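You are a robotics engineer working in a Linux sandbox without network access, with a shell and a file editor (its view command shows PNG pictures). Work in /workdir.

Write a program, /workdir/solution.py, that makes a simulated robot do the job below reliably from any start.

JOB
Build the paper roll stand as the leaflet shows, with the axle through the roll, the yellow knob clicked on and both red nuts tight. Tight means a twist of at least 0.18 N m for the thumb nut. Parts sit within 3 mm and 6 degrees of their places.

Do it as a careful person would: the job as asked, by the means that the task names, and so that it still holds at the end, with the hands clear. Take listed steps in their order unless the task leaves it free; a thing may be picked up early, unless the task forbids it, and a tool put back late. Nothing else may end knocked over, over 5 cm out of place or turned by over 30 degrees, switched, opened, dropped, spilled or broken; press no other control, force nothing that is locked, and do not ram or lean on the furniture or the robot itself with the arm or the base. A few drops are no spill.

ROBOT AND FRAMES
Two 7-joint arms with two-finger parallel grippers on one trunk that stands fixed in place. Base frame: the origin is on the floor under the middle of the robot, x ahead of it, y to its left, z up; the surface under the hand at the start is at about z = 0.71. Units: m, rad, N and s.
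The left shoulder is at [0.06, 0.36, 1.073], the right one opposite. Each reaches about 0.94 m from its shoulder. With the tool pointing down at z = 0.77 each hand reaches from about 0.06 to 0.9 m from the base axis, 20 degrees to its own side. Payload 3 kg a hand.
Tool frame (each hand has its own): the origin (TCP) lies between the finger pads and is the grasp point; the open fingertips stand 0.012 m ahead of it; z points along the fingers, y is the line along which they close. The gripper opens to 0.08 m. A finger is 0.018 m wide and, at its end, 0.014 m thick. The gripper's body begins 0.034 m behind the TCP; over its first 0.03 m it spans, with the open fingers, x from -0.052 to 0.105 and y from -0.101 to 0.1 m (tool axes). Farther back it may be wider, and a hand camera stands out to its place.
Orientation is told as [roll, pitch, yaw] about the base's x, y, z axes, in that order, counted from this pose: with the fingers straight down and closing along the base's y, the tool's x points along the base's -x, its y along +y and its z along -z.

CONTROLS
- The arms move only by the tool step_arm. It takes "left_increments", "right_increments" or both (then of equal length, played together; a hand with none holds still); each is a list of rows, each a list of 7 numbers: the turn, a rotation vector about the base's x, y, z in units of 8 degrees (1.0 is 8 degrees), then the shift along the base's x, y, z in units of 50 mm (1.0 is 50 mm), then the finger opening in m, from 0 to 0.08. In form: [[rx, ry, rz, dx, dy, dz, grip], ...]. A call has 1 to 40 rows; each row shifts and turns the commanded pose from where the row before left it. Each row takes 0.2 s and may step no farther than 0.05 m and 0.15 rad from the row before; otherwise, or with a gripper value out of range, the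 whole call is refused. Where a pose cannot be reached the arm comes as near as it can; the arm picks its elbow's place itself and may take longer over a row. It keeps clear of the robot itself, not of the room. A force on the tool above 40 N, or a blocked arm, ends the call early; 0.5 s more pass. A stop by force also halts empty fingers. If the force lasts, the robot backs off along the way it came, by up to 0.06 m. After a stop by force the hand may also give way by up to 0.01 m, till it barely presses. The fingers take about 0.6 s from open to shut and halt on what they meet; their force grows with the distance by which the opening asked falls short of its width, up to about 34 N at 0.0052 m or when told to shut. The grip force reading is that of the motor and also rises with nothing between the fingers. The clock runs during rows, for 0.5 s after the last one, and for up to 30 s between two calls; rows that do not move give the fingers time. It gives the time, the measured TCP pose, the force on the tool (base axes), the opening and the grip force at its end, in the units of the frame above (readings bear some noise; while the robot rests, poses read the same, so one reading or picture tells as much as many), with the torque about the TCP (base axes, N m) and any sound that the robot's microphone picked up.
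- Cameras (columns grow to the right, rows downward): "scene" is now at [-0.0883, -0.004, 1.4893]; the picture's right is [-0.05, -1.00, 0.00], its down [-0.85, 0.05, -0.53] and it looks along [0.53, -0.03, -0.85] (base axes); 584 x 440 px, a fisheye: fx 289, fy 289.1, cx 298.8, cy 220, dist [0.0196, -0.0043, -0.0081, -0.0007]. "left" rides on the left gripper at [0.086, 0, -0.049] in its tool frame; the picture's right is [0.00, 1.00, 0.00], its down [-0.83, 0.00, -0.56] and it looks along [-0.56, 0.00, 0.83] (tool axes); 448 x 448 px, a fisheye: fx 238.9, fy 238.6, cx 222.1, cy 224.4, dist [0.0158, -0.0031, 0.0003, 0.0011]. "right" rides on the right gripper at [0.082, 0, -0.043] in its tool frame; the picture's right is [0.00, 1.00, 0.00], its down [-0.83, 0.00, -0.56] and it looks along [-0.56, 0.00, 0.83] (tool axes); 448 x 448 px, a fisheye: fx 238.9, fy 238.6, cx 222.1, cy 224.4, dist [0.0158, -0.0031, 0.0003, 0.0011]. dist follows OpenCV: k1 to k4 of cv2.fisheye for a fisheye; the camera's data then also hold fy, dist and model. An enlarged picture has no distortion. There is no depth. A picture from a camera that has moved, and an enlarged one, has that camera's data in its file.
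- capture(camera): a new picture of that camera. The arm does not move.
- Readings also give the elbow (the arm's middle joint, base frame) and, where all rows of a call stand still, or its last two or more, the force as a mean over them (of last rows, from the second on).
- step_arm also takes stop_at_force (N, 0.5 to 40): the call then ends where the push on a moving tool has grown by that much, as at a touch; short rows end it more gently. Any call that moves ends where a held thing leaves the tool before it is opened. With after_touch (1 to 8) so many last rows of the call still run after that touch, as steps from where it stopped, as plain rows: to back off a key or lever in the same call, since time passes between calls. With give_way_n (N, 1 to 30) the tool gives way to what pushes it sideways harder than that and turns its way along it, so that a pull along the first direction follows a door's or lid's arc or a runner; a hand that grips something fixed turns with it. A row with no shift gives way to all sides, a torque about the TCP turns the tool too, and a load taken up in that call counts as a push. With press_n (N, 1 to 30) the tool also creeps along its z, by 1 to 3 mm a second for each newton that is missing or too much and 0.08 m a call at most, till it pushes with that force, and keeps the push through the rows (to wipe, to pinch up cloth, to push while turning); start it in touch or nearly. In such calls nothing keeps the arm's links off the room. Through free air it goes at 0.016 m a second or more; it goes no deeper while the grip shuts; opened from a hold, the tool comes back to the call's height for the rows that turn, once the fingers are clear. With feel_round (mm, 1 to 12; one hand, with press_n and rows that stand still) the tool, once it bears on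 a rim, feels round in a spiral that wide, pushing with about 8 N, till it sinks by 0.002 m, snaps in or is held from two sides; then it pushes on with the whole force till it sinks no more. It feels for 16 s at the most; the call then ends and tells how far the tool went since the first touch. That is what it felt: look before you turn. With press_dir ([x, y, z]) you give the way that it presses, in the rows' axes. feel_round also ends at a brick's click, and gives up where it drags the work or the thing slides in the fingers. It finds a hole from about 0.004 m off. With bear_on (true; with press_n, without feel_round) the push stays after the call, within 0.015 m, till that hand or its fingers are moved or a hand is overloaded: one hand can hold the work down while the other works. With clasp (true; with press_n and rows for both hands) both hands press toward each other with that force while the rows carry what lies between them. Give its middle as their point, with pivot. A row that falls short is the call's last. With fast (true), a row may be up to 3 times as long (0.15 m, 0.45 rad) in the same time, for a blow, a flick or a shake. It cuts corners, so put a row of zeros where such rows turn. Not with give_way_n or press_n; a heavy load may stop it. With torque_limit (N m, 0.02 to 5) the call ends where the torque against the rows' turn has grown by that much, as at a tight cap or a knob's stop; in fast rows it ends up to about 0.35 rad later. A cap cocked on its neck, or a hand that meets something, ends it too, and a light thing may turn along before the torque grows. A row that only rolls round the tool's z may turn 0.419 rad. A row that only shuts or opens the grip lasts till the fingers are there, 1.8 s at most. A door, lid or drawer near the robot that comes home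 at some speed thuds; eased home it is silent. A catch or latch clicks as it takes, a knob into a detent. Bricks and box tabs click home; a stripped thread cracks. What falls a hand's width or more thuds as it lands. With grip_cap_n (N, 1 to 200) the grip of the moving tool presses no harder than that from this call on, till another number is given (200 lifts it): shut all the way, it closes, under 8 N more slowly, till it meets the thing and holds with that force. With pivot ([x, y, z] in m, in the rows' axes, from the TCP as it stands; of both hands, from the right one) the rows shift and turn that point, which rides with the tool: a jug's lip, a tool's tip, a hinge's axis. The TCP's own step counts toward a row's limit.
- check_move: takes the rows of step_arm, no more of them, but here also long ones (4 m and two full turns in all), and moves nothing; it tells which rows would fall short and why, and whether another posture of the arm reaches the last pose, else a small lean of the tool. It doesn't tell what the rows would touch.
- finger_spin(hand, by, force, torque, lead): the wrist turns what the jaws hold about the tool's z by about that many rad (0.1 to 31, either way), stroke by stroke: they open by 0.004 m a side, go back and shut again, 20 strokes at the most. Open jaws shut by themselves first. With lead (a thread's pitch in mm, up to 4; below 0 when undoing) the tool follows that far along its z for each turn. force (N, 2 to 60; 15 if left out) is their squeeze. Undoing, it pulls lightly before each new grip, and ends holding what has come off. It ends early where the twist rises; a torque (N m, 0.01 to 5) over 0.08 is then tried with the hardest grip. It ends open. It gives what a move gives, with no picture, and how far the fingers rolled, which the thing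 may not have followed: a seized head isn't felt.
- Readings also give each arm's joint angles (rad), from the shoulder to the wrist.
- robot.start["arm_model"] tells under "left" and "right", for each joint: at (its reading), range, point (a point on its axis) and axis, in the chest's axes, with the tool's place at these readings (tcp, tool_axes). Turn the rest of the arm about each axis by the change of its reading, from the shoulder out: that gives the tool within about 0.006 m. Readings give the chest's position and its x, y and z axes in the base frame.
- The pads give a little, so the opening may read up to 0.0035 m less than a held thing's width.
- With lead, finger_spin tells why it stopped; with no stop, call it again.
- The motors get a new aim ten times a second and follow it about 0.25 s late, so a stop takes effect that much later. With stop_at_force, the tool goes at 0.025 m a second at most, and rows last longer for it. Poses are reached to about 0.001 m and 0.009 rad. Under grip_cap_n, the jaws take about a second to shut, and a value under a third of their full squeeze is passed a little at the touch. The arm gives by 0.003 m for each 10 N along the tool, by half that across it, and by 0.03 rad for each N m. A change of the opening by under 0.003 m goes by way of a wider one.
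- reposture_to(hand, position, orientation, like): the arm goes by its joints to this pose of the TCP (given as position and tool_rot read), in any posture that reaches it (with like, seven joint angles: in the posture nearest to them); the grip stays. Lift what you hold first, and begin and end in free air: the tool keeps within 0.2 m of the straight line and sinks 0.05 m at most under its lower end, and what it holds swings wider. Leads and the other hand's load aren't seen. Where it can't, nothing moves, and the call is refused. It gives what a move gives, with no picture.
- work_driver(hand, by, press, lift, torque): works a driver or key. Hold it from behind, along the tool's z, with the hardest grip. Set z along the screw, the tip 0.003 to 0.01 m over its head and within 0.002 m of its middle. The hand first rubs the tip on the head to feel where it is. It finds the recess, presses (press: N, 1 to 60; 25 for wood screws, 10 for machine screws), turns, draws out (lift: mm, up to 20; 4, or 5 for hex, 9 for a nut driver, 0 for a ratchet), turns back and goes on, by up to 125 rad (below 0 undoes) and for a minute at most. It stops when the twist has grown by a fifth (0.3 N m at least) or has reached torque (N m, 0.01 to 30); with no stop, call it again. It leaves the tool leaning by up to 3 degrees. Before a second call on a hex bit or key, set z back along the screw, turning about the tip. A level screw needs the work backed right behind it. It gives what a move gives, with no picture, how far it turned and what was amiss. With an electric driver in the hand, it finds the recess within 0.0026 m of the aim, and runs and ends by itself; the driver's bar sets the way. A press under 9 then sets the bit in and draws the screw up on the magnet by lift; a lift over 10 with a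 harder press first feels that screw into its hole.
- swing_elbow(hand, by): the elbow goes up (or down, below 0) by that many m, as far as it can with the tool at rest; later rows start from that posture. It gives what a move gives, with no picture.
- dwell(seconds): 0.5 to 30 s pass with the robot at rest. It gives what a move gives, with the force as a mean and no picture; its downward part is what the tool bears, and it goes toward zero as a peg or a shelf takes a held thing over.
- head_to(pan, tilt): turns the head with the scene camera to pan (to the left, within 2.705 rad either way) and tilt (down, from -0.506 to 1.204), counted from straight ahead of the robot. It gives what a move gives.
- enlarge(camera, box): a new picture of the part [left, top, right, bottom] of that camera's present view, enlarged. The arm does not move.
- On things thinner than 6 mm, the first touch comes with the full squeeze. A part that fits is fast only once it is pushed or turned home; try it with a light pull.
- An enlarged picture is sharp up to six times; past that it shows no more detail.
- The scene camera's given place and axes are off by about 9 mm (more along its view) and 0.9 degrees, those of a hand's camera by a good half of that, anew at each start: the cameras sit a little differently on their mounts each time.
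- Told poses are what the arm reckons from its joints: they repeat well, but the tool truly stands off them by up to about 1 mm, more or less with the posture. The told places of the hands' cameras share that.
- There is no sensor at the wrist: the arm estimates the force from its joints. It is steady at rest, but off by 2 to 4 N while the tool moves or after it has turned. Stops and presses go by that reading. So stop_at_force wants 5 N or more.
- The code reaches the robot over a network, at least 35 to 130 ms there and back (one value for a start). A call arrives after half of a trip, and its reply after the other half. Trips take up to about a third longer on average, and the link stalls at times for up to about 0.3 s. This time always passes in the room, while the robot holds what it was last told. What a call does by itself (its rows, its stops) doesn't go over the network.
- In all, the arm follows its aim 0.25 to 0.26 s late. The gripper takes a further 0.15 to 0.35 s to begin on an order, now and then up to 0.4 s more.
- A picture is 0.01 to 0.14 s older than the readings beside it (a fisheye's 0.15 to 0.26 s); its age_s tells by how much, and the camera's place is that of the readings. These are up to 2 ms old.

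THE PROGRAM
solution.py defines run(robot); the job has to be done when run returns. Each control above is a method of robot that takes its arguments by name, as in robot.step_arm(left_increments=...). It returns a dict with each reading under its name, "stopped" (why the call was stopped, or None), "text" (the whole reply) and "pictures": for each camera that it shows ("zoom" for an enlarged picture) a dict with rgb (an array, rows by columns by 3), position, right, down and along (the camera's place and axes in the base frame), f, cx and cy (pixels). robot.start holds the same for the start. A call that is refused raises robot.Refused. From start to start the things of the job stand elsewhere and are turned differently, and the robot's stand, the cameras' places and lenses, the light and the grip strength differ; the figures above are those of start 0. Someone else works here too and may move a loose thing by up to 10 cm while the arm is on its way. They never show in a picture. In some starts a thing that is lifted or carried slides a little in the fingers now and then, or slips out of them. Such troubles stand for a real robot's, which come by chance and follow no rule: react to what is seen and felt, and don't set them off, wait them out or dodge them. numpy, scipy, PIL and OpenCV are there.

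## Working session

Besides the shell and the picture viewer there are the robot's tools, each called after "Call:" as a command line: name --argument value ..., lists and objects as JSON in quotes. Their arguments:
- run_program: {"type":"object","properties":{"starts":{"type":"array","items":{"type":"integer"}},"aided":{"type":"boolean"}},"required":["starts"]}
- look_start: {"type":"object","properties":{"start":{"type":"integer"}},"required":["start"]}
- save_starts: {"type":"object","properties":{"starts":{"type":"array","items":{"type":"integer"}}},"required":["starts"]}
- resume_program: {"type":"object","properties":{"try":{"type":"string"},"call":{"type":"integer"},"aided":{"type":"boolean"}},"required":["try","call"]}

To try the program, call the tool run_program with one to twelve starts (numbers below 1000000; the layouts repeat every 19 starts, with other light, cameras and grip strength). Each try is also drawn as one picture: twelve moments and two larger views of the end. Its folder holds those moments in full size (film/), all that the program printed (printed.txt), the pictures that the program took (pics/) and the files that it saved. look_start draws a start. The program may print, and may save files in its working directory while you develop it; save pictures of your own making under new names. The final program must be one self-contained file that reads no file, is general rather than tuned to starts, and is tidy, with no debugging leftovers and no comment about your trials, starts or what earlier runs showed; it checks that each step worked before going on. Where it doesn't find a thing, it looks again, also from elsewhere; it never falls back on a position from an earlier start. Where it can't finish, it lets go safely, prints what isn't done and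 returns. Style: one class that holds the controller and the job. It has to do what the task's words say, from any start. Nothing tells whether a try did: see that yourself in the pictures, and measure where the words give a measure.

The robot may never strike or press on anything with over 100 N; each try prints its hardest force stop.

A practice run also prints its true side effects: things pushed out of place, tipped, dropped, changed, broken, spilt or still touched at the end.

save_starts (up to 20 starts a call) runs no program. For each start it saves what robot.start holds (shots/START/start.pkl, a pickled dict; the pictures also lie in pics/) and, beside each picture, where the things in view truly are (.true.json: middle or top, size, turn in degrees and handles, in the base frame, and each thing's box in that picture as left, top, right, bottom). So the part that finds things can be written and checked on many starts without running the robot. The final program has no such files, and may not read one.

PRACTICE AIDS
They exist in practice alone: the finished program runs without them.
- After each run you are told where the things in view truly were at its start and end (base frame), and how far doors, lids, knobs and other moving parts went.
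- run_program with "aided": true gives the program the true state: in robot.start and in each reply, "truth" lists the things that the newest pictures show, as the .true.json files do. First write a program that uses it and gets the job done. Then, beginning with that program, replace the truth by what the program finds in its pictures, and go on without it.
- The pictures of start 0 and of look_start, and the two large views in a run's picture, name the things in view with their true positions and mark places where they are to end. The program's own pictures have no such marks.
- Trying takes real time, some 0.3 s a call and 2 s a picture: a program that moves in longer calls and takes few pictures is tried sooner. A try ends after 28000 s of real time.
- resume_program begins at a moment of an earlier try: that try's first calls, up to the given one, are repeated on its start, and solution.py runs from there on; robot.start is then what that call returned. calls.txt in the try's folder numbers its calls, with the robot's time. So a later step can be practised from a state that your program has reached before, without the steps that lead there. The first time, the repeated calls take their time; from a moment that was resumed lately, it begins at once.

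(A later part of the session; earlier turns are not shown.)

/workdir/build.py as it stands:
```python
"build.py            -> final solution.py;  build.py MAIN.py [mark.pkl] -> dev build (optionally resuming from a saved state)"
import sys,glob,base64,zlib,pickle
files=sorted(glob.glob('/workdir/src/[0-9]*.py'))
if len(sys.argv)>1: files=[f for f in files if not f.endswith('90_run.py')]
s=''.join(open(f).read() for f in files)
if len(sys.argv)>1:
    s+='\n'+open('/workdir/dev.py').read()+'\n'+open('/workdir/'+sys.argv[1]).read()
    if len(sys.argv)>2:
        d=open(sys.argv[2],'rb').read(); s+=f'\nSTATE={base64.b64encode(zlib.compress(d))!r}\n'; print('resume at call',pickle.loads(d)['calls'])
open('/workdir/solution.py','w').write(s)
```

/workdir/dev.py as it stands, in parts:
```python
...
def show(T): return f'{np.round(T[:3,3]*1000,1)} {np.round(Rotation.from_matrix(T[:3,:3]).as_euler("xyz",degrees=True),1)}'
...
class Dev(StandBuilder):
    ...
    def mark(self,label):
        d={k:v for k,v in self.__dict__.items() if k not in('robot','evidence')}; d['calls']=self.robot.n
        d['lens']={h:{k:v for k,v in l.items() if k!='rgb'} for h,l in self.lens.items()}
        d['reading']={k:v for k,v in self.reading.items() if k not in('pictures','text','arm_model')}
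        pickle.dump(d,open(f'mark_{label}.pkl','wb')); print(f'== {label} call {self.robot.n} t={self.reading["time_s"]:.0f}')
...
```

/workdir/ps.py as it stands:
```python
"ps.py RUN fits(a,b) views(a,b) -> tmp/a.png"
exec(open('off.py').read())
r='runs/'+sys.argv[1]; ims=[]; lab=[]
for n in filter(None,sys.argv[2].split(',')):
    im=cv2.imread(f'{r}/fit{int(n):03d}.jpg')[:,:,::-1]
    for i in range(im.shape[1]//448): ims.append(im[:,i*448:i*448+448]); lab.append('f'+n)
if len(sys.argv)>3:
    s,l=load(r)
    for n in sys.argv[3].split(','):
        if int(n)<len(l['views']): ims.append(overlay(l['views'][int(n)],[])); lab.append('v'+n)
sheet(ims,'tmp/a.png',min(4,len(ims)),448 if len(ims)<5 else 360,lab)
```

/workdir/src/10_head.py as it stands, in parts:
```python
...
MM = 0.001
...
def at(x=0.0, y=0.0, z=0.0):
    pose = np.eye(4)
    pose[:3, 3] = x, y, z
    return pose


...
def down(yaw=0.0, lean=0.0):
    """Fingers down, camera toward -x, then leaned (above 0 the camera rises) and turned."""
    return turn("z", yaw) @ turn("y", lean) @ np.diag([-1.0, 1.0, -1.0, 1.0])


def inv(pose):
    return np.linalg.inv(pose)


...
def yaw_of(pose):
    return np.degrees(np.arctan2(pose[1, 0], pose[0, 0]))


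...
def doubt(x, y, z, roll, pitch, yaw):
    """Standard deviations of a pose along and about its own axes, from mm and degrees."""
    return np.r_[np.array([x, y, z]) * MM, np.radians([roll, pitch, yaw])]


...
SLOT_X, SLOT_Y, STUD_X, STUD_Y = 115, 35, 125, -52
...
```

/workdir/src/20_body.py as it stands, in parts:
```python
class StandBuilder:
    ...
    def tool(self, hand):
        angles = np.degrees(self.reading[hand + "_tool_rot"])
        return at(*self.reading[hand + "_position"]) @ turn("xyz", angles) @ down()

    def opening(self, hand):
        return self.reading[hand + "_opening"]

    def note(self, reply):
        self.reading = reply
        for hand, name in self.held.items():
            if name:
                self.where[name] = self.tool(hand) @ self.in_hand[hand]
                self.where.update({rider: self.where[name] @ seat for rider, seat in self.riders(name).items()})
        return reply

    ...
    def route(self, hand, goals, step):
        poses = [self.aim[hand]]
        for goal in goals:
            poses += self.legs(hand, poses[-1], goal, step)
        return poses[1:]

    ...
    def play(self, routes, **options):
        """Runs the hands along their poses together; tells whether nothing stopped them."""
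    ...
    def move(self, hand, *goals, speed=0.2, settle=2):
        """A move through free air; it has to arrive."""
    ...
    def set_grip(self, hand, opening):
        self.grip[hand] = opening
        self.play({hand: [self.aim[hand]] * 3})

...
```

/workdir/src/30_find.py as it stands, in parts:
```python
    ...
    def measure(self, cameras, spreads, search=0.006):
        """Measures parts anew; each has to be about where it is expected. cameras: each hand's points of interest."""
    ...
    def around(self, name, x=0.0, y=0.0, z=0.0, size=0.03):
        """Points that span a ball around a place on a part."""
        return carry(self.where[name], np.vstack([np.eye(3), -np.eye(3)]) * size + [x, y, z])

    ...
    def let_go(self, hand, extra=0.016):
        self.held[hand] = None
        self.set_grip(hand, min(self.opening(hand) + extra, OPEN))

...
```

View /workdir/tmp/a.png

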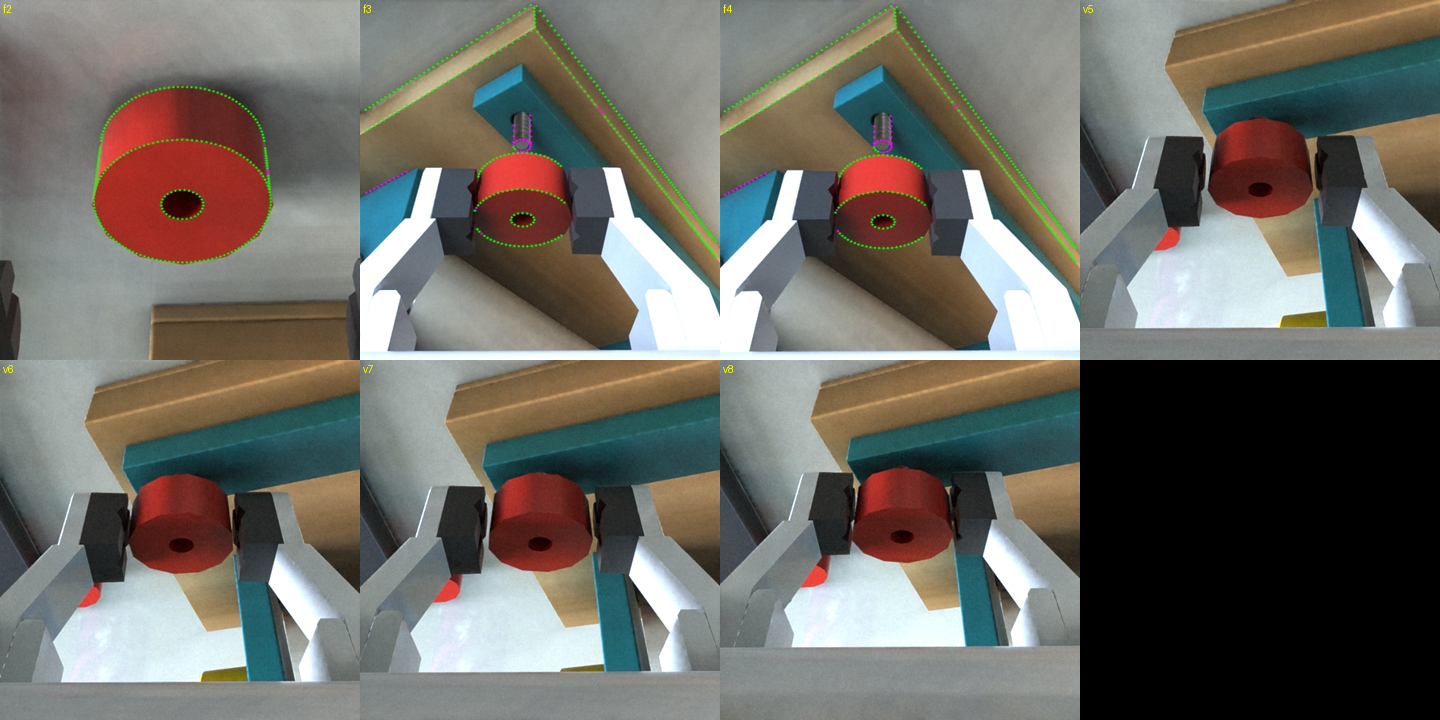

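```bash
cd /workdir && cat > t.py <<'EOF'
def main(s):
    h='right'; name='nut1'
    def pose(yaw): return s.where['board']@at(STUD_X*MM,STUD_Y*MM,.027)@down(90+yaw)
    def height():
        s.where[name]=s.where['board']@at(STUD_X*MM,STUD_Y*MM,z[0])
        s.measure({h:s.around(name,z=.008,size=.022)},{name:doubt(.1,.1,2,.05,.05,.05),'board':doubt(1,1,.05,.05,.05,.3)})
        z[0]=(inv(s.where['board'])@s.where[name])[2,3]; print('height',z[0]*1000)
    z=[.015]
    s.let_go(h,.008); s.move(h,pose(55)); height()
    for i in range(36):
        r=s.note(s.robot.finger_spin(hand=h,by=1.25,lead=1,torque=.25,force=15))
        s.aim[h]=s.tool(h); s.grip[h]=.036
        print(i,show(inv(s.where['board'])@s.tool(h)))
        if i==0: print(r.keys())
        s.move(h,pose(55))
        if i%4==3: height()
        if i==15: s.mark('nut3')
        if 'twist' in r['text'] and z[0]<.0112: break
    height()
EOF
python3 build.py t.py runs/019_start0/mark_nut2.pkl
```

```text
resume at call 325
```

Call:
resume_program --try "019_start0" --call 325

```text
start 0: the program ran to its end; ended at 930 s after 86 calls; force stops 0; side effects: none; picture: runs/020_start0/film.png
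truly, at the start (base frame, m): roll stand board middle [0.476, -0.011, 0.731], turned -7.0 degrees; forked side piece middle [0.452, -0.285, 0.72], turned -62.0 degrees; forked side piece middle [0.441, -0.374, 0.72], turned -62.0 degrees; wooden axle middle [0.359, 0.353, 0.729], turned 179.0 degrees; drawing paper roll middle [0.427, 0.353, 0.742], turned 179.0 degrees; pen ledge middle [0.556, 0.392, 0.729], turned 95.0 degrees; paper clamp bar middle [0.309, 0.355, 0.726], turned -91.0 degrees; thumb nut middle [0.34, -0.158, 0.718], turned 0.0 degrees; thumb nut middle [0.489, -0.214, 0.718], turned -143.0 degrees; axle knob middle [0.421, -0.204, 0.72], turned 9.0 degrees; pine green marker cap middle [0.737, -0.291, 0.826], turned -74.0 degrees; small black parts tray middle [0.408, -0.324, 0.715], turned -99.0 degrees; emerald green marker cap middle [0.683, -0.147, 0.716], turned -77.0 degrees; salmon marker cap middle [0.749, -0.28, 0.829], turned -101.0 degrees; rose pink marker cap middle [0.697, -0.139, 0.716], turned -79.0 degrees; yellow marker cap middle [0.762, -0.272, 0.825], turned -96.0 degrees
truly, at the end (base frame, m): roll stand board middle [0.453, -0.011, 0.731], turned -88.0 degrees; forked side piece middle [0.493, -0.125, 0.769], turned 92.0 degrees; forked side piece middle [0.485, 0.105, 0.769], turned 92.0 degrees; wooden axle middle [0.489, -0.005, 0.775], turned 2.0 degrees; drawing paper roll middle [0.488, -0.01, 0.771], turned -178.0 degrees; pen ledge middle [0.489, -0.009, 0.82], turned -88.0 degrees; paper clamp bar middle [0.401, -0.013, 0.735], turned -88.0 degrees; thumb nut middle [0.406, -0.138, 0.748], turned 23.0 degrees; thumb nut middle [0.489, -0.214, 0.718], turned -143.0 degrees; axle knob middle [0.493, -0.143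, 0.775], turned -178.0 degrees; small black parts tray middle [0.409, -0.324, 0.715], turned -99.0 degrees; emerald green marker cap middle [0.683, -0.147, 0.716], turned -77.0 degrees; rose pink marker cap middle [0.697, -0.139, 0.716], turned -79.0 degrees; emerald green marker middle [0.695, -0.201, 0.716], turned -79.0 degrees; peach marker cap middle [0.714, -0.158, 0.716], turned -77.0 degrees; rose pink marker middle [0.708, -0.193, 0.716], turned -77.0 degrees
-3.3 -0.3] T[0.57 0.   0.16] o42.5 fingers rolled: 1.257 strokes: 2
25 [125.1 -51.6  26.5] [-180.    -0.3 -106.8]
 #391 t=790 finger_spin {'hand': 'right', 'by': 1.25, 'lead': 1, 'torque': 0.25, 'force': 15} r [ 408.4 -138.1  757.1] F[-1.7 -1.2  1.8] T[ 0.32 -0.09  0.26] o41.5 fingers rolled: 1.257 strokes: 2
26 [125.1 -51.   26.8] [ 179.8    0.2 -106.4]
 #393 t=810 finger_spin {'hand': 'right', 'by': 1.25, 'lead': 1, 'torque': 0.25, 'force': 15} r [ 407.4 -137.9  757.3] F[-1.2 -1.1 -0.3] T[ 0.12 -0.08  0.02] o43.0 fingers rolled: 1.257 strokes: 2
27 [124.8 -52.   27. ] [180.   -0.  -74.8]
 fit 8 #395 v[7] nut1 0.78 [-0.2 -1.1 -0.8] [0.1 0.1 0. ] | board 0.84 [-0.1 -0.6  0. ] [-0.1 -0.1 -0.1]
height 9.727245734174716
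 #396 t=830 finger_spin {'hand': 'right', 'by': 1.25, 'lead': 1, 'torque': 0.25, 'force': 15} r [ 406.5 -138.3  756.5] F[-0.2 -0.4 -0.6] T[0.07 0.22 0.07] o41.5 fingers rolled: 1.257 strokes: 3
28 [125.4 -52.1  26.2] [-179.8    0.3 -116.6]
 #398 t=850 finger_spin {'hand': 'right', 'by': 1.25, 'lead': 1, 'torque': 0.25, 'force': 15} r [ 406.6 -137.8  757.6] F[-0.1 -1.8 -0.4] T[ 0.39 -0.1   0.17] o41.5 fingers rolled: 1.257 strokes: 3
29 [124.9 -52.   27.3] [-179.7    0.1 -111.3]
 #400 t=871 finger_spin {'hand': 'right', 'by': 1.25, 'lead': 1, 'torque': 0.25, 'force': 15} r [ 406.2 -137.6  757.3] F[-1.1 -0.6  0.3] T[ 0.22 -0.04  0.2 ] o42.5 fingers rolled: 1.257 strokes: 3
30 [124.7 -52.3  27. ] [ 179.8    0.2 -111.5]
 #402 t=892 finger_spin {'hand': 'right', 'by': 1.25, 'lead': 1, 'torque': 0.25, 'force': 15} r [ 406.8 -138.2  757.5] F[-0.2 -1.4  1.5] T[0.27 0.02 0.21] o42.5 fingers rolled: 1.257 strokes: 3
31 [125.3 -51.8  27.2] [ 179.8   -0.  -113.2]
 fit 9 #405 v[8] nut1 0.83 [ 0.  -1.   0.3] [0.1 0.1 0. ] | board 0.84 [-0.2 -0.1  0. ] [-0.1 -0.1 -0.1]
height 10.015262629767928
 #406 t=911 finger_spin {'hand': 'right', 'by': 1.25, 'lead': 1, 'torque': 0.25, 'force': 15} r [ 406.1 -137.8  757.4] F[-2.  -1.5  0.5] T[ 0.36 -0.08  0.1 ] o42.0 fingers rolled: 1.257 strokes: 2
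32 [125.2 -52.1  27.1] [ 179.9   -0.1 -105.5]
 #409 t=928 finger_spin {'hand': 'right', 'by': 1.25, 'lead': 1, 'torque': 0.25, 'force': 15} r [ 406.6 -137.6  756.2] F[-0.8  0.4  0. ] T[0.12 0.05 0.15] o42.5 fingers rolled: 0.209 strokes: 2 stopped: the twist at the wrist rose to the torque asked for
33 [125.  -51.6  25.9] [-180.    -0.1  -53.4]
 fit 10 #411 v[9] nut1 0.80 [ 0.1 -1.  -0.1] [0.1 0.1 0. ] | board 0.82 [ 0.1  0.6 -0. ] [ 0.1  0.1 -0.7]
height 10.352489343641524
```

```bash
cd /workdir && cut -c1-330 runs/020_start0/printed.txt | head -60
```

```text
 fit 1 #328 v[0] nut1 0.87 [ 0.1 -0.4  0.7] [0.1 0.  0. ] | board 0.81 [-0.9 -0.5  0. ] [-0.  -0.   0.3]
height 15.642799121398987
 #329 t=508 finger_spin {'hand': 'right', 'by': 1.25, 'lead': 1, 'torque': 0.25, 'force': 15} r [ 408.4 -138.3  756.7] F[ 1.2 -1.  -0.2] T[0.21 0.21 0.09] o42.5 fingers rolled: 1.257 strokes: 2
0 [125.4 -52.3  26.6] [ 179.9    0.3 -107. ]
dict_keys(['stopped', 'text', 'time_s', 'left_position', 'left_tool_rot', 'left_contact_force', 'left_mean force', 'left_wrist_torque', 'left_opening', 'left_grasp_force', 'left_joint angles', 'left_elbow', 'right_position', 'right_tool_rot', 'right_contact_force', 'right_mean force', 'right_wrist_torque', 'right_opening', 'righ
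 #331 t=518 finger_spin {'hand': 'right', 'by': 1.25, 'lead': 1, 'torque': 0.25, 'force': 15} r [ 408.6 -138.1  756.6] F[-1.  -1.7 -0.7] T[0.38 0.06 0.05] o41.8 fingers rolled: 1.257 strokes: 2
1 [125.2 -52.1  26.5] [-179.9    0.2 -106.3]
 #333 t=529 finger_spin {'hand': 'right', 'by': 1.25, 'lead': 1, 'torque': 0.25, 'force': 15} r [ 408.3 -138.1  756.5] F[ 0.3 -0.4 -0.1] T[ 0.36  0.12 -0.02] o42.0 fingers rolled: 1.257 strokes: 2
2 [125.2 -52.4  26.4] [ 180.    -0.3 -106.7]
 #335 t=540 finger_spin {'hand': 'right', 'by': 1.25, 'lead': 1, 'torque': 0.25, 'force': 15} r [ 408.  -137.9  757.2] F[ 0.2 -2.   0.6] T[0.44 0.07 0.16] o42.5 fingers rolled: 1.257 strokes: 2
3 [124.9 -52.7  27.1] [ 179.9    0.3 -106.6]
 fit 2 #337 v[1] nut1 0.71 [ 0.2 -0.8 -1.3] [0.1 0.1 0. ] | board 0.84 [ 0.4 -0.7  0. ] [-0.1 -0.   0.1]
height 14.148866555551809
 #338 t=551 finger_spin {'hand': 'right', 'by': 1.25, 'lead': 1, 'torque': 0.25, 'force': 15} r [ 409.5 -138.4  757.3] F[-0.4 -2.6  0.4] T[0.47 0.04 0.22] o40.8 fingers rolled: 1.257 strokes: 2
4 [125.1 -50.8  27.1] [-179.8    0.1 -106.8]
 #340 t=561 finger_spin {'hand': 'right', 'by': 1.25, 'lead': 1, 'torque': 0.25, 'force': 15} r [ 408.6 -138.2  757.2] F[-0.9 -1.5 -1. ] T[ 0.24 -0.06 -0.01] o42.5 fingers rolled: 1.257 strokes: 2
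5 [124.8 -51.7  27. ] [ 179.8   -0.1 -106.3]
 #342 t=572 finger_spin {'hand': 'right', 'by': 1.25, 'lead': 1, 'torque': 0.25, 'force': 15} r [ 408.1 -137.9  756.5] F[-1.2 -1.2  0. ] T[ 0.33 -0.15  0.05] o41.8 fingers rolled: 1.257 strokes: 2
6 [124.5 -52.2  26.3] [-180.     0.1 -106.8]
 #344 t=582 finger_spin {'hand': 'right', 'by': 1.25, 'lead': 1, 'torque': 0.25, 'force': 15} r [ 409.  -138.4  757.1] F[-1.2 -0.5  0. ] T[ 0.17 -0.1   0.11] o42.5 fingers rolled: 1.257 strokes: 2
7 [125.1 -51.3  26.9] [ 179.7    0.2 -106.6]
 fit 3 #346 v[2] nut1 0.85 [-0.  -0.7 -0.3] [0.1 0.  0. ] | board 0.85 [-0.4  0.1  0. ] [-0.1 -0.1 -0. ]
height 13.802368676424592
 #347 t=593 finger_spin {'hand': 'right', 'by': 1.25, 'lead': 1, 'torque': 0.25, 'force': 15} r [ 407.7 -137.8  757.1] F[ 1.  -2.5  0.4] T[0.32 0.11 0.13] o41.8 fingers rolled: 1.257 strokes: 2
8 [124.9 -52.6  26.8] [-180.     0.2 -106.5]
 #349 t=603 finger_spin {'hand': 'right', 'by': 1.25, 'lead': 1, 'torque': 0.25, 'force': 15} r [ 409.4 -138.6  757.5] F[ 0.  -1.  -0.5] T[0.32 0.05 0.21] o42.5 fingers rolled: 1.257 strokes: 2
9 [125.7 -51.   27.2] [ 179.9    0.1 -106.9]
 #351 t=614 finger_spin {'hand': 'right', 'by': 1.25, 'lead': 1, 'torque': 0.25, 'force': 15} r [ 408.6 -137.2  757.2] F[-0.2 -1.5 -1. ] T[ 0.43 -0.04  0.  ] o41.8 fingers rolled: 1.257 strokes: 2
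10 [124.3 -51.7  26.9] [-179.9    0.1 -106.3]
 #353 t=625 finger_spin {'hand': 'right', 'by': 1.25, 'lead': 1, 'torque': 0.25, 'force': 15} r [ 407.9 -138.1  756.8] F[-0.4 -1.8  0.6] T[0.43 0.09 0.06] o42.5 fingers rolled: 1.257 strokes: 2
11 [125.2 -52.4  26.5] [ 179.9    0.  -106.9]
 fit 4 #356 v[3] nut1 0.80 [-0.1 -1.1 -1. ] [0.1 0.1 0. ] | board 0.85 [-0.1 -0.4  0. ] [-0.1 -0.1 -0.1]
height 12.867100427913169
 #357 t=637 finger_spin {'hand': 'right', 'by': 1.25, 'lead': 1, 'torque': 0.25, 'force': 15} r [ 408.2 -138.4  756.4] F[-1.4 -0.3 -0.3] T[ 0.23 -0.22  0.07] o41.8 fingers rolled: 1.257 strokes: 2
12 [125.7 -51.6  26.1] [-180.    -0.2 -106.3]
 #359 t=648 finger_spin {'hand': 'right', 'by': 1.25, 'lead': 1, 'torque': 0.25, 'force': 15} r [ 408.8 -138.3  757.7] F[ 1.  -0.1  1. ] T[0.17 0.26 0.12] o42.5 fingers rolled: 1.257 strokes: 2
13 [125.6 -51.   27.4] [ 179.8   -0.  -106.8]
 #362 t=660 finger_spin {'hand': 'right', 'by': 1.25, 'lead': 1, 'torque': 0.25, 'force': 15} r [ 407.9 -138.1  756.6] F[-2.1  0.4  0.5] T[ 0.08 -0.12  0.11] o41.5 fingers rolled: 1.257 strokes: 2
14 [125.3 -51.9  26.3] [-180.     0.1 -106.6]
 #364 t=670 finger_spin {'hand': 'right', 'by': 1.25, 'lead': 1, 'torque': 0.25, 'force': 15} r [ 408.4 -138.2  757.1] F[ 0.1 -0.2 -1. ] T[0.08 0.15 0.05] o42.3 fingers rolled: 1.257 strokes: 2
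15 [125.5 -51.4  26.8] [ 179.8   -0.  -106.8]
 fit 5 #367 v[4] nut1 0.81 [ 0.5 -0.4 -0.7] [0.1 0.1 0. ] | board 0.85 [0.3 0.2 0. ] [-0.2 -0.1  0. ]
height 12.131122304568475
== nut3 call 367 t=674
 #368 t=682 finger_spin {'hand': 'right', 'by': 1.25, 'lead': 1, 'torque': 0.25, 'force': 15} r [ 407.3 -137.9  756.4] F[-0.2 -0.9 -0.2] T[0.18 0.   0.18] o42.3 fingers rolled: 1.257 strokes: 2
16 [124.8 -52.7  26.1] [ 179.7   -0.  -106.4]
 #370 t=692 finger_spin {'hand': 'right', 'by': 1.25, 'lead': 1, 'torque': 0.25, 'force': 15} r [ 408.8 -138.2  757.7] F[-1.  -0.7  0.2] T[ 0.25 -0.07  0.13] o41.5 fingers rolled: 1.257 strokes: 2
17 [125.2 -51.3  27.4] [ 179.9    0.1 -106.6]
 #372 t=703 finger_spin {'hand': 'right', 'by': 1.25, 'lead': 1, 'torque': 0.25, 'force': 15} r [ 407.7 -138.1  757.5] F[-1.8 -1.3 -0.2] T[ 0.25 -0.03  0.14] o42.5 fingers rolled: 1.257 strokes: 2
18 [125.  -52.3  27.2] [-180.    -0.  -106.7]
 #374 t=714 finger_spin {'hand': 'right', 'by': 1.25, 'lead': 1, 'torque': 0.25, 'force': 15} r [ 407.7 -138.1  757.8] F[ 0.  -0.1 -0.4] T[0.19 0.04 0.17] o40.8 fingers rolled: 1.257 strokes: 2
19 [125.  -52.4  27.5] [ 179.7    0.1 -106.7]
 fit 6 #376 v[5] nut1 0.74 [-0.2 -1.1 -1. ] [0.1 0.  0. ] | board 0.83 [-0.1 -0.4  0. ] [-0.1 -0.  -0.1]
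height 11.205978476130586
 #377 t=724 finger_spin {'hand': 'right', 'by': 1.25, 'lead': 1, 'torque': 0.25, 'force': 15} r [ 407.8 -138.3  757.2] F[-0.8  0.2 -0.3] T[0.27 0.01 0.21] o42.5 fingers rolled: 1.257 strokes: 2
20 [125.4 -51.5  27. ] [-179.8   -0.1 -106.5]
 #379 t=735 finger_spin {'hand': 'right', 'by': 1.25, 'lead': 1, 'torque': 0.25, 'force': 15} r [ 407.8 -138.3  756.9] F[-1.4 -0.7  0.5] T[0.3  0.01 0.22] o41.8 fingers rolled: 1.257 strokes: 2
21 [125.4 -51.5  26.7] [ 179.8   -0.3 -106.2]
 #381 t=746 finger_spin {'hand': 'right', 'by': 1.25, 'lead': 1, 'torque': 0.25, 'force': 15} r [ 407.6 -138.3  756.8] F[-1.9 -1.3  0. ] T[0.2  0.03 0.13] o42.0 fingers rolled: 1.257 strokes: 2
22 [125.4 -51.7  26.6] [ 179.7    0.3 -106.8]
```

```bash
cd /workdir && cut -c1-250 runs/020_start0/printed.txt | sed -n 60,72p; grep dict_keys runs/020_start0/printed.txt; python3 ps.py 020_start0 1,7,8,9,10
```

```text
22 [125.4 -51.7  26.6] [ 179.7    0.3 -106.8]
 #384 t=757 finger_spin {'hand': 'right', 'by': 1.25, 'lead': 1, 'torque': 0.25, 'force': 15} r [ 408.  -138.4  757. ] F[-0.8 -0.1  0.5] T[0.14 0.02 0.14] o42.5 fingers rolled: 1.257 strokes: 2
23 [125.5 -51.4  26.8] [-179.8    0.1 -106.2]
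 fit 7 #386 v[6] nut1 0.82 [ 0.3 -0.6 -0.7] [0.1 0.1 0. ] | board 0.86 [0.2 0.1 0. ] [-0.2 -0.1 -0. ]
height 10.49291149703957
 #387 t=768 finger_spin {'hand': 'right', 'by': 1.25, 'lead': 1, 'torque': 0.25, 'force': 15} r [ 406.5 -137.7  757.2] F[-0.1 -0.6 -0.2] T[0.25 0.1  0.08] o40.5 fingers rolled: 1.257 strokes: 2
24 [124.6 -52.9  26.9] [ 179.8   -0.  -106.8]
 #389 t=779 finger_spin {'hand': 'right', 'by': 1.25, 'lead': 1, 'torque': 0.25, 'force': 15} r [ 407.8 -138.1  756.8] F[-0.8 -3.3 -0.3] T[0.57 0.   0.16] o42.5 fingers rolled: 1.257 strokes: 2
25 [125.1 -51.6  26.5] [-180.    -0.3 -106.8]
 #391 t=790 finger_spin {'hand': 'right', 'by': 1.25, 'lead': 1, 'torque': 0.25, 'force': 15} r [ 408.4 -138.1  757.1] F[-1.7 -1.2  1.8] T[ 0.32 -0.09  0.26] o41.5 fingers rolled: 1.257 strokes: 2
26 [125.1 -51.   26.8] [ 179.8    0.2 -106.4]
 #393 t=810 finger_spin {'hand': 'right', 'by': 1.25, 'lead': 1, 'torque': 0.25, 'force': 15} r [ 407.4 -137.9  757.3] F[-1.2 -1.1 -0.3] T[ 0.12 -0.08  0.02] o43.0 fingers rolled: 1.257 strokes: 2
27 [124.8 -52.   27. ] [180.   -0.  -74.8]
dict_keys(['stopped', 'text', 'time_s', 'left_position', 'left_tool_rot', 'left_contact_force', 'left_mean force', 'left_wrist_torque', 'left_opening', 'left_grasp_force', 'left_joint angles', 'left_elbow', 'right_position', 'right_tool_rot', 'right_contact_force', 'right_mean force', 'right_wrist_torque', 'right_opening', 'right_grasp_force', 'right_joint angles', 'right_elbow', 'chest position', 'chest axes', 'head pan, tilt', 'fingers rolled', 'strokes', 'pictures'])
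```

View /workdir/tmp/a.png

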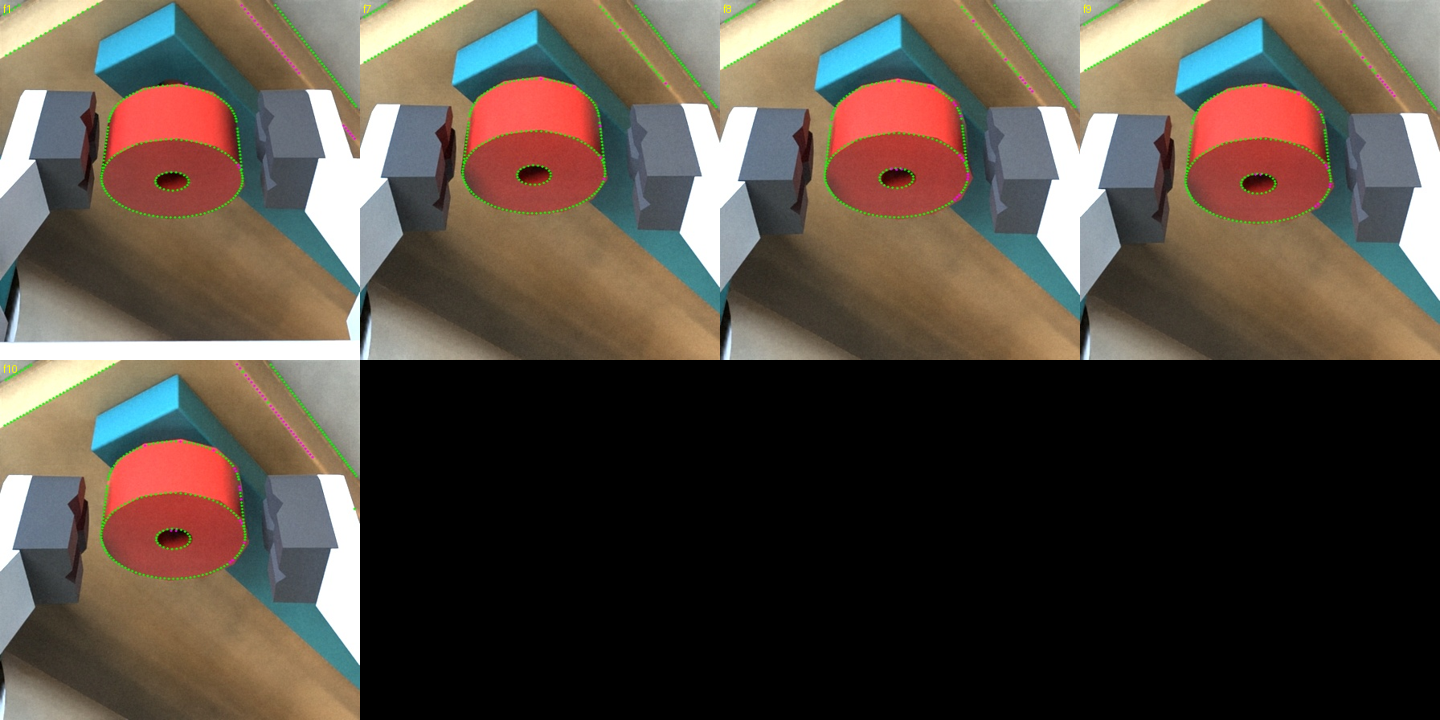

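```bash
cd /workdir && cat > t.py <<'EOF'
def main(s):
    h='right'; name='nut1'
    def pose(yaw): return s.where['board']@at(STUD_X*MM,STUD_Y*MM,.027)@down(90+yaw)
    def tell(l):
        r=s.robot.capture(camera='right'); T=r['truth']; T=T['things'] if isinstance(T,dict) else T
        if l=='a': print([t for t in T if 'nut' in t['name']])
        print(l,f"tool {yaw_of(s.tool(h)@down()):.1f} T {s.reading['right_wrist_torque'][2]:.2f} F {s.reading['right_contact_force']} o {s.opening(h)*1000:.1f} g {s.reading['right_grasp_force']}",[(t['name'][-5:],t.get('turn_deg',t.get('turn'))) for t in T if 'board' in t['name'] or 'nut' in t['name'] and t['centre'][2]>.74])
    tell('a')
    for i in range(5):
        s.set_grip(h,0); tell('shut')
        for k in ((36,72) if i<2 else range(12,73,12)):
            s.play({h:s.route(h,[pose(55-k)],0.03)+[pose(55-k)]*3}); tell(k)
        s.set_grip(h,.036); tell('open'); s.move(h,pose(55))
EOF
python3 build.py t.py runs/020_start0/mark_nut3.pkl
```

```text
resume at call 367
```

Call:
resume_program --try "020_start0" --call 386 --aided true

```text
start 0: the program ran to its end; ended at 838 s after 72 calls; force stops 0; side effects: none; picture: runs/021_start0/film.png
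truly, at the start (base frame, m): roll stand board middle [0.476, -0.011, 0.731], turned -7.0 degrees; forked side piece middle [0.452, -0.285, 0.72], turned -62.0 degrees; forked side piece middle [0.441, -0.374, 0.72], turned -62.0 degrees; wooden axle middle [0.359, 0.353, 0.729], turned 179.0 degrees; drawing paper roll middle [0.427, 0.353, 0.742], turned 179.0 degrees; pen ledge middle [0.556, 0.392, 0.729], turned 95.0 degrees; paper clamp bar middle [0.309, 0.355, 0.726], turned -91.0 degrees; thumb nut middle [0.34, -0.158, 0.718], turned 0.0 degrees; thumb nut middle [0.489, -0.214, 0.718], turned -143.0 degrees; axle knob middle [0.421, -0.204, 0.72], turned 9.0 degrees; pine green marker cap middle [0.737, -0.291, 0.826], turned -74.0 degrees; small black parts tray middle [0.408, -0.324, 0.715], turned -99.0 degrees; emerald green marker cap middle [0.683, -0.147, 0.716], turned -77.0 degrees; salmon marker cap middle [0.749, -0.28, 0.829], turned -101.0 degrees; rose pink marker cap middle [0.697, -0.139, 0.716], turned -79.0 degrees; yellow marker cap middle [0.762, -0.272, 0.825], turned -96.0 degrees
truly, at the end (base frame, m): roll stand board middle [0.454, -0.011, 0.731], turned -88.0 degrees; forked side piece middle [0.495, -0.125, 0.769], turned 92.0 degrees; forked side piece middle [0.485, 0.105, 0.769], turned 92.0 degrees; wooden axle middle [0.49, -0.005, 0.775], turned 2.0 degrees; drawing paper roll middle [0.489, -0.011, 0.771], turned -178.0 degrees; pen ledge middle [0.49, -0.01, 0.82], turned -88.0 degrees; paper clamp bar middle [0.402, -0.013, 0.735], turned -88.0 degrees; thumb nut middle [0.407, -0.138, 0.748], turned 1.0 degrees; thumb nut middle [0.489, -0.214, 0.718], turned -143.0 degrees; axle knob middle [0.495, -0.143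, 0.775], turned -178.0 degrees; small black parts tray middle [0.409, -0.324, 0.715], turned -99.0 degrees; emerald green marker cap middle [0.683, -0.147, 0.716], turned -77.0 degrees; rose pink marker cap middle [0.697, -0.139, 0.716], turned -79.0 degrees; emerald green marker middle [0.695, -0.201, 0.716], turned -79.0 degrees; peach marker cap middle [0.714, -0.158, 0.716], turned -77.0 degrees; rose pink marker middle [0.708, -0.193, 0.716], turned -77.0 degrees
 58.2 T -0.01 F [-0.3, 1.5, 0.4] o 27.0 g 34.1 [('board', None), ('b nut', None)]
36 tool 22.0 T 0.06 F [1.2, -1.6, -0.7] o 27.0 g 33.9 [('board', None), ('b nut', None)]
72 tool -14.1 T 0.09 F [-1.2, -4.9, 1.7] o 27.0 g 34.4 [('board', None), ('b nut', None)]
open tool -14.1 T 0.07 F [-0.8, -1.2, 1.2] o 36.0 g 0.0 [('board', None), ('b nut', None)]
shut tool 58.0 T 0.07 F [-0.9, 1.6, 0.5] o 26.2 g 34.3 [('board', None), ('b nut', None)]
12 tool 46.2 T 0.07 F [-0.2, -0.8, 2.1] o 26.2 g 34.2 [('board', None), ('b nut', None)]
24 tool 33.9 T 0.09 F [0.9, 0.5, 0.3] o 26.2 g 33.8 [('board', None), ('b nut', None)]
36 tool 21.9 T 0.06 F [-0.7, -0.1, 0.4] o 26.2 g 34.4 [('board', None), ('b nut', None)]
48 tool 10.0 T -0.11 F [1.3, -1.2, 1.6] o 26.2 g 34.1 [('board', None), ('b nut', None)]
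60 tool -1.8 T -0.04 F [-0.1, -0.1, 0.1] o 25.7 g 34.1 [('board', None), ('b nut', None)]
72 tool -14.0 T 0.12 F [-2.1, -5.7, -0.3] o 25.5 g 34.3 [('board', None), ('b nut', None)]
open tool -14.0 T 0.12 F [-0.8, -1.7, 1.1] o 36.5 g 0.2 [('board', None), ('b nut', None)]
shut tool 58.0 T -0.03 F [-0.6, 1.5, -0.5] o 27.0 g 33.7 [('board', None), ('b nut', None)]
12 tool 46.3 T 0.02 F [0.5, 0.6, 0.6] o 27.0 g 34.3 [('board', None), ('b nut', None)]
24 tool 34.1 T 0.07 F [2.0, 0.8, -0.2] o 27.0 g 34.4 [('board', None), ('b nut', None)]
36 tool 22.3 T 0.01 F [-0.8, -0.5, -0.8] o 27.0 g 34.2 [('board', None), ('b nut', None)]
48 tool 9.8 T 0.00 F [-0.9, 1.0, 1.1] o 26.5 g 34.0 [('board', None), ('b nut', None)]
60 tool -1.7 T 0.41 F [-1.8, -0.3, 1.0] o 25.3 g 33.7 [('board', None), ('b nut', None)]
72 tool -13.7 T 0.43 F [-0.1, -4.1, -1.2] o 25.5 g 34.6 [('board', None), ('b nut', None)]
open tool -14.1 T 0.17 F [-1.4, -0.1, -0.6] o 36.5 g 0.0 [('board', None), ('b nut', None)]
shut tool 57.7 T 0.06 F [-2.0, 1.3, -0.9] o 27.0 g 33.8 [('board', None), ('b nut', None)]
12 tool 45.7 T 0.13 F [-1.4, 0.1, 2.7] o 26.7 g 34.0 [('board', None), ('b nut', None)]
24 tool 33.8 T 0.03 F [0.3, -0.6, -0.2] o 25.5 g 33.7 [('board', None), ('b nut', None)]
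36 tool 22.4 T 0.45 F [-1.0, 0.9, -1.0] o 25.5 g 34.4 [('board', None), ('b nut', None)]
48 tool 10.3 T 0.28 F [-1.5, 3.7, 0.8] o 26.7 g 34.2 [('board', None), ('b nut', None)]
60 tool -2.0 T 0.18 F [-2.7, 3.7, 0.3] o 27.0 g 33.5 [('board', None), ('b nut', None)]
72 tool -14.6 T -0.01 F [-1.7, -0.4, 0.6] o 26.0 g 34.0 [('board', None), ('b nut', None)]
open tool -14.1 T 0.21 F [-0.7, -1.6, -0.4] o 36.0 g 0.1 [('board', None), ('b nut', None)]
```

```bash
cd /workdir && cut -c1-250 runs/021_start0/printed.txt | head -50
```

```text
[{'name': 'thumb nut', 'centre': [0.407, -0.138, 0.749], 'size': [0.028, 0.028, 0.016], 'yaw': -97.0, 'tilt': 0, 'foot_top_z': [0.741, 0.757]}, {'name': 'thumb nut', 'centre': [0.489, -0.214, 0.718], 'size': [0.028, 0.028, 0.016], 'yaw': -143.0, 'til
a tool 57.6 T -0.06 F [-1.0, 0.1, 0.7] o 36.2 g 0.1 [('board', None), ('b nut', None)]
shut tool 57.4 T 0.05 F [0.7, 0.1, 2.2] o 25.5 g 33.9 [('board', None), ('b nut', None)]
36 tool 21.2 T 0.04 F [0.2, -0.4, 0.2] o 25.5 g 34.2 [('board', None), ('b nut', None)]
72 tool -14.7 T 0.10 F [-0.5, 3.7, -0.2] o 25.5 g 33.7 [('board', None), ('b nut', None)]
open tool -14.7 T 0.13 F [0.7, 0.3, -1.0] o 36.5 g 0.0 [('board', None), ('b nut', None)]
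shut tool 58.2 T -0.01 F [-0.3, 1.5, 0.4] o 27.0 g 34.1 [('board', None), ('b nut', None)]
36 tool 22.0 T 0.06 F [1.2, -1.6, -0.7] o 27.0 g 33.9 [('board', None), ('b nut', None)]
72 tool -14.1 T 0.09 F [-1.2, -4.9, 1.7] o 27.0 g 34.4 [('board', None), ('b nut', None)]
open tool -14.1 T 0.07 F [-0.8, -1.2, 1.2] o 36.0 g 0.0 [('board', None), ('b nut', None)]
shut tool 58.0 T 0.07 F [-0.9, 1.6, 0.5] o 26.2 g 34.3 [('board', None), ('b nut', None)]
12 tool 46.2 T 0.07 F [-0.2, -0.8, 2.1] o 26.2 g 34.2 [('board', None), ('b nut', None)]
24 tool 33.9 T 0.09 F [0.9, 0.5, 0.3] o 26.2 g 33.8 [('board', None), ('b nut', None)]
36 tool 21.9 T 0.06 F [-0.7, -0.1, 0.4] o 26.2 g 34.4 [('board', None), ('b nut', None)]
48 tool 10.0 T -0.11 F [1.3, -1.2, 1.6] o 26.2 g 34.1 [('board', None), ('b nut', None)]
60 tool -1.8 T -0.04 F [-0.1, -0.1, 0.1] o 25.7 g 34.1 [('board', None), ('b nut', None)]
72 tool -14.0 T 0.12 F [-2.1, -5.7, -0.3] o 25.5 g 34.3 [('board', None), ('b nut', None)]
open tool -14.0 T 0.12 F [-0.8, -1.7, 1.1] o 36.5 g 0.2 [('board', None), ('b nut', None)]
shut tool 58.0 T -0.03 F [-0.6, 1.5, -0.5] o 27.0 g 33.7 [('board', None), ('b nut', None)]
12 tool 46.3 T 0.02 F [0.5, 0.6, 0.6] o 27.0 g 34.3 [('board', None), ('b nut', None)]
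24 tool 34.1 T 0.07 F [2.0, 0.8, -0.2] o 27.0 g 34.4 [('board', None), ('b nut', None)]
36 tool 22.3 T 0.01 F [-0.8, -0.5, -0.8] o 27.0 g 34.2 [('board', None), ('b nut', None)]
48 tool 9.8 T 0.00 F [-0.9, 1.0, 1.1] o 26.5 g 34.0 [('board', None), ('b nut', None)]
60 tool -1.7 T 0.41 F [-1.8, -0.3, 1.0] o 25.3 g 33.7 [('board', None), ('b nut', None)]
72 tool -13.7 T 0.43 F [-0.1, -4.1, -1.2] o 25.5 g 34.6 [('board', None), ('b nut', None)]
open tool -14.1 T 0.17 F [-1.4, -0.1, -0.6] o 36.5 g 0.0 [('board', None), ('b nut', None)]
shut tool 57.7 T 0.06 F [-2.0, 1.3, -0.9] o 27.0 g 33.8 [('board', None), ('b nut', None)]
12 tool 45.7 T 0.13 F [-1.4, 0.1, 2.7] o 26.7 g 34.0 [('board', None), ('b nut', None)]
24 tool 33.8 T 0.03 F [0.3, -0.6, -0.2] o 25.5 g 33.7 [('board', None), ('b nut', None)]
36 tool 22.4 T 0.45 F [-1.0, 0.9, -1.0] o 25.5 g 34.4 [('board', None), ('b nut', None)]
48 tool 10.3 T 0.28 F [-1.5, 3.7, 0.8] o 26.7 g 34.2 [('board', None), ('b nut', None)]
60 tool -2.0 T 0.18 F [-2.7, 3.7, 0.3] o 27.0 g 33.5 [('board', None), ('b nut', None)]
72 tool -14.6 T -0.01 F [-1.7, -0.4, 0.6] o 26.0 g 34.0 [('board', None), ('b nut', None)]
open tool -14.1 T 0.21 F [-0.7, -1.6, -0.4] o 36.0 g 0.1 [('board', None), ('b nut', None)]
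```

```bash
cd /workdir && sed -i "s/t.get('turn_deg',t.get('turn'))/t['yaw']/; s/for i in range(5)/for i in range(9)/; s/if l=='a': print.*/pass/; s/(36,72) if i<2 else range(12,73,12)/(72,) if i<2 else range(6,73,6) if i<5 else range(12,73,12)/; s/ F {s.reading\['right_contact_force'\]}//; s/ g {s.reading\['right_grasp_force'\]}//; s/\[(t\['name'\]\[-5:\],t\['yaw'\])/[t['yaw']/" t.py && python3 build.py t.py runs/020_start0/mark_nut3.pkl
```

```text
resume at call 367
```

Call:
resume_program --try "020_start0" --call 386 --aided true

```text
start 0: the program ran to its end; ended at 928 s after 171 calls; force stops 0; side effects: none; picture: runs/022_start0/film.png
truly, at the start (base frame, m): roll stand board middle [0.476, -0.011, 0.731], turned -7.0 degrees; forked side piece middle [0.452, -0.285, 0.72], turned -62.0 degrees; forked side piece middle [0.441, -0.374, 0.72], turned -62.0 degrees; wooden axle middle [0.359, 0.353, 0.729], turned 179.0 degrees; drawing paper roll middle [0.427, 0.353, 0.742], turned 179.0 degrees; pen ledge middle [0.556, 0.392, 0.729], turned 95.0 degrees; paper clamp bar middle [0.309, 0.355, 0.726], turned -91.0 degrees; thumb nut middle [0.34, -0.158, 0.718], turned 0.0 degrees; thumb nut middle [0.489, -0.214, 0.718], turned -143.0 degrees; axle knob middle [0.421, -0.204, 0.72], turned 9.0 degrees; pine green marker cap middle [0.737, -0.291, 0.826], turned -74.0 degrees; small black parts tray middle [0.408, -0.324, 0.715], turned -99.0 degrees; emerald green marker cap middle [0.683, -0.147, 0.716], turned -77.0 degrees; salmon marker cap middle [0.749, -0.28, 0.829], turned -101.0 degrees; rose pink marker cap middle [0.697, -0.139, 0.716], turned -79.0 degrees; yellow marker cap middle [0.762, -0.272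, 0.825], turned -96.0 degrees
truly, at the end (base frame, m): roll stand board middle [0.454, -0.011, 0.731], turned -88.0 degrees; forked side piece middle [0.494, -0.125, 0.769], turned 92.0 degrees; forked side piece middle [0.485, 0.105, 0.769], turned 92.0 degrees; wooden axle middle [0.489, -0.005, 0.775], turned 2.0 degrees; drawing paper roll middle [0.489, -0.011, 0.771], turned -178.0 degrees; pen ledge middle [0.49, -0.01, 0.82], turned -88.0 degrees; paper clamp bar middle [0.402, -0.013, 0.735], turned -88.0 degrees; thumb nut middle [0.406, -0.138, 0.748], turned -3.0 degrees; thumb nut middle [0.489, -0.214, 0.718], turned -143.0 degrees; axle knob middle [0.494, -0.143, 0.775], turned -178.0 degrees; small black parts tray middle [0.409, -0.324, 0.715], turned -99.0 degrees; emerald green marker cap middle [0.683, -0.147, 0.716], turned -77.0 degrees; rose pink marker cap middle [0.697, -0.139, 0.716], turned -79.0 degrees; emerald green marker middle [0.695, -0.201, 0.716], turned -79.0 degrees; peach marker cap middle [0.714, -0.158, 0.716], turned -77.0 degrees; rose pink marker middle [0.708, -0.193, 0.716], turned -77.0 degrees
 [-88.0, 54.0]
shut tool 57.8 T 0.11 o 27.0 [-88.0, 54.0]
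6 tool 52.0 T -0.04 o 27.0 [-88.0, 48.0]
12 tool 45.8 T -0.02 o 27.0 [-88.0, 42.0]
18 tool 40.0 T 0.06 o 27.0 [-88.0, 36.0]
24 tool 34.1 T 0.20 o 27.0 [-88.0, 30.0]
30 tool 28.1 T 0.09 o 27.0 [-88.0, 24.0]
36 tool 22.1 T 0.21 o 27.0 [-88.0, 24.0]
42 tool 15.9 T 0.10 o 27.0 [-88.0, 24.0]
48 tool 9.7 T 0.00 o 26.2 [-88.0, 24.0]
54 tool 3.7 T -0.04 o 25.5 [-88.0, 24.0]
60 tool -1.8 T 0.33 o 25.3 [-88.0, 21.0]
66 tool -7.8 T 0.27 o 25.3 [-88.0, 15.0]
72 tool -13.6 T 0.61 o 25.5 [-88.0, 10.0]
open tool -14.2 T 0.11 o 36.5 [-88.0, 10.0]
shut tool 57.8 T 0.05 o 27.0 [-88.0, 10.0]
6 tool 52.0 T 0.08 o 27.0 [-88.0, 10.0]
12 tool 45.9 T -0.02 o 26.7 [-88.0, 10.0]
18 tool 39.7 T -0.07 o 26.0 [-88.0, 10.0]
24 tool 34.0 T 0.01 o 25.5 [-88.0, 10.0]
30 tool 28.4 T 0.27 o 25.5 [-88.0, 8.0]
36 tool 22.5 T 0.55 o 25.5 [-88.0, 2.0]
42 tool 16.3 T 0.41 o 26.2 [-88.0, 2.0]
48 tool 10.1 T 0.60 o 26.7 [-88.0, 1.0]
54 tool 4.0 T 0.15 o 27.0 [-88.0, 1.0]
60 tool -2.1 T 0.21 o 27.0 [-88.0, 1.0]
66 tool -8.3 T 0.07 o 26.7 [-88.0, 1.0]
72 tool -14.2 T 0.03 o 26.0 [-88.0, 1.0]
open tool -14.2 T 0.23 o 36.0 [-88.0, 1.0]
shut tool 57.8 T 0.01 o 26.5 [-88.0, 1.0]
12 tool 46.0 T 0.12 o 27.0 [-88.0, 1.0]
24 tool 33.7 T -0.22 o 26.5 [-88.0, 1.0]
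36 tool 22.3 T 0.14 o 25.3 [-88.0, 1.0]
48 tool 10.4 T 0.36 o 26.5 [-88.0, -1.0]
60 tool -2.0 T 0.36 o 27.0 [-88.0, -1.0]
72 tool -14.1 T 0.10 o 26.5 [-88.0, -1.0]
open tool -14.2 T 0.24 o 36.5 [-88.0, -1.0]
shut tool 58.2 T 0.09 o 26.2 [-88.0, -1.0]
12 tool 46.2 T 0.18 o 27.0 [-88.0, -1.0]
24 tool 33.8 T 0.10 o 26.7 [-88.0, -1.0]
36 tool 22.1 T 0.12 o 25.3 [-88.0, -1.0]
48 tool 10.2 T 0.29 o 26.5 [-88.0, -1.0]
60 tool -1.9 T 0.12 o 27.0 [-88.0, -2.0]
72 tool -14.1 T 0.17 o 26.5 [-88.0, -2.0]
open tool -14.2 T 0.11 o 36.5 [-88.0, -2.0]
shut tool 58.0 T 0.17 o 26.2 [-88.0, -2.0]
12 tool 46.2 T 0.25 o 27.0 [-88.0, -2.0]
24 tool 33.9 T 0.10 o 26.7 [-88.0, -2.0]
36 tool 21.8 T -0.08 o 25.5 [-88.0, -2.0]
48 tool 10.1 T 0.48 o 26.5 [-88.0, -2.0]
60 tool -2.0 T 0.28 o 27.0 [-88.0, -2.0]
72 tool -14.6 T 0.03 o 26.5 [-88.0, -2.0]
open tool -14.1 T 0.20 o 35.5 [-88.0, -2.0]
shut tool 58.0 T 0.04 o 26.0 [-88.0, -2.0]
12 tool 46.1 T 0.28 o 27.0 [-88.0, -3.0]
24 tool 33.8 T 0.03 o 26.7 [-88.0, -3.0]
36 tool 21.6 T 0.20 o 25.5 [-88.0, -3.0]
48 tool 10.5 T 0.40 o 26.2 [-88.0, -3.0]
60 tool -2.1 T 0.27 o 27.0 [-88.0, -3.0]
72 tool -14.2 T 0.16 o 26.5 [-88.0, -3.0]
open tool -14.2 T 0.14 o 35.5 [-88.0, -3.0]
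```

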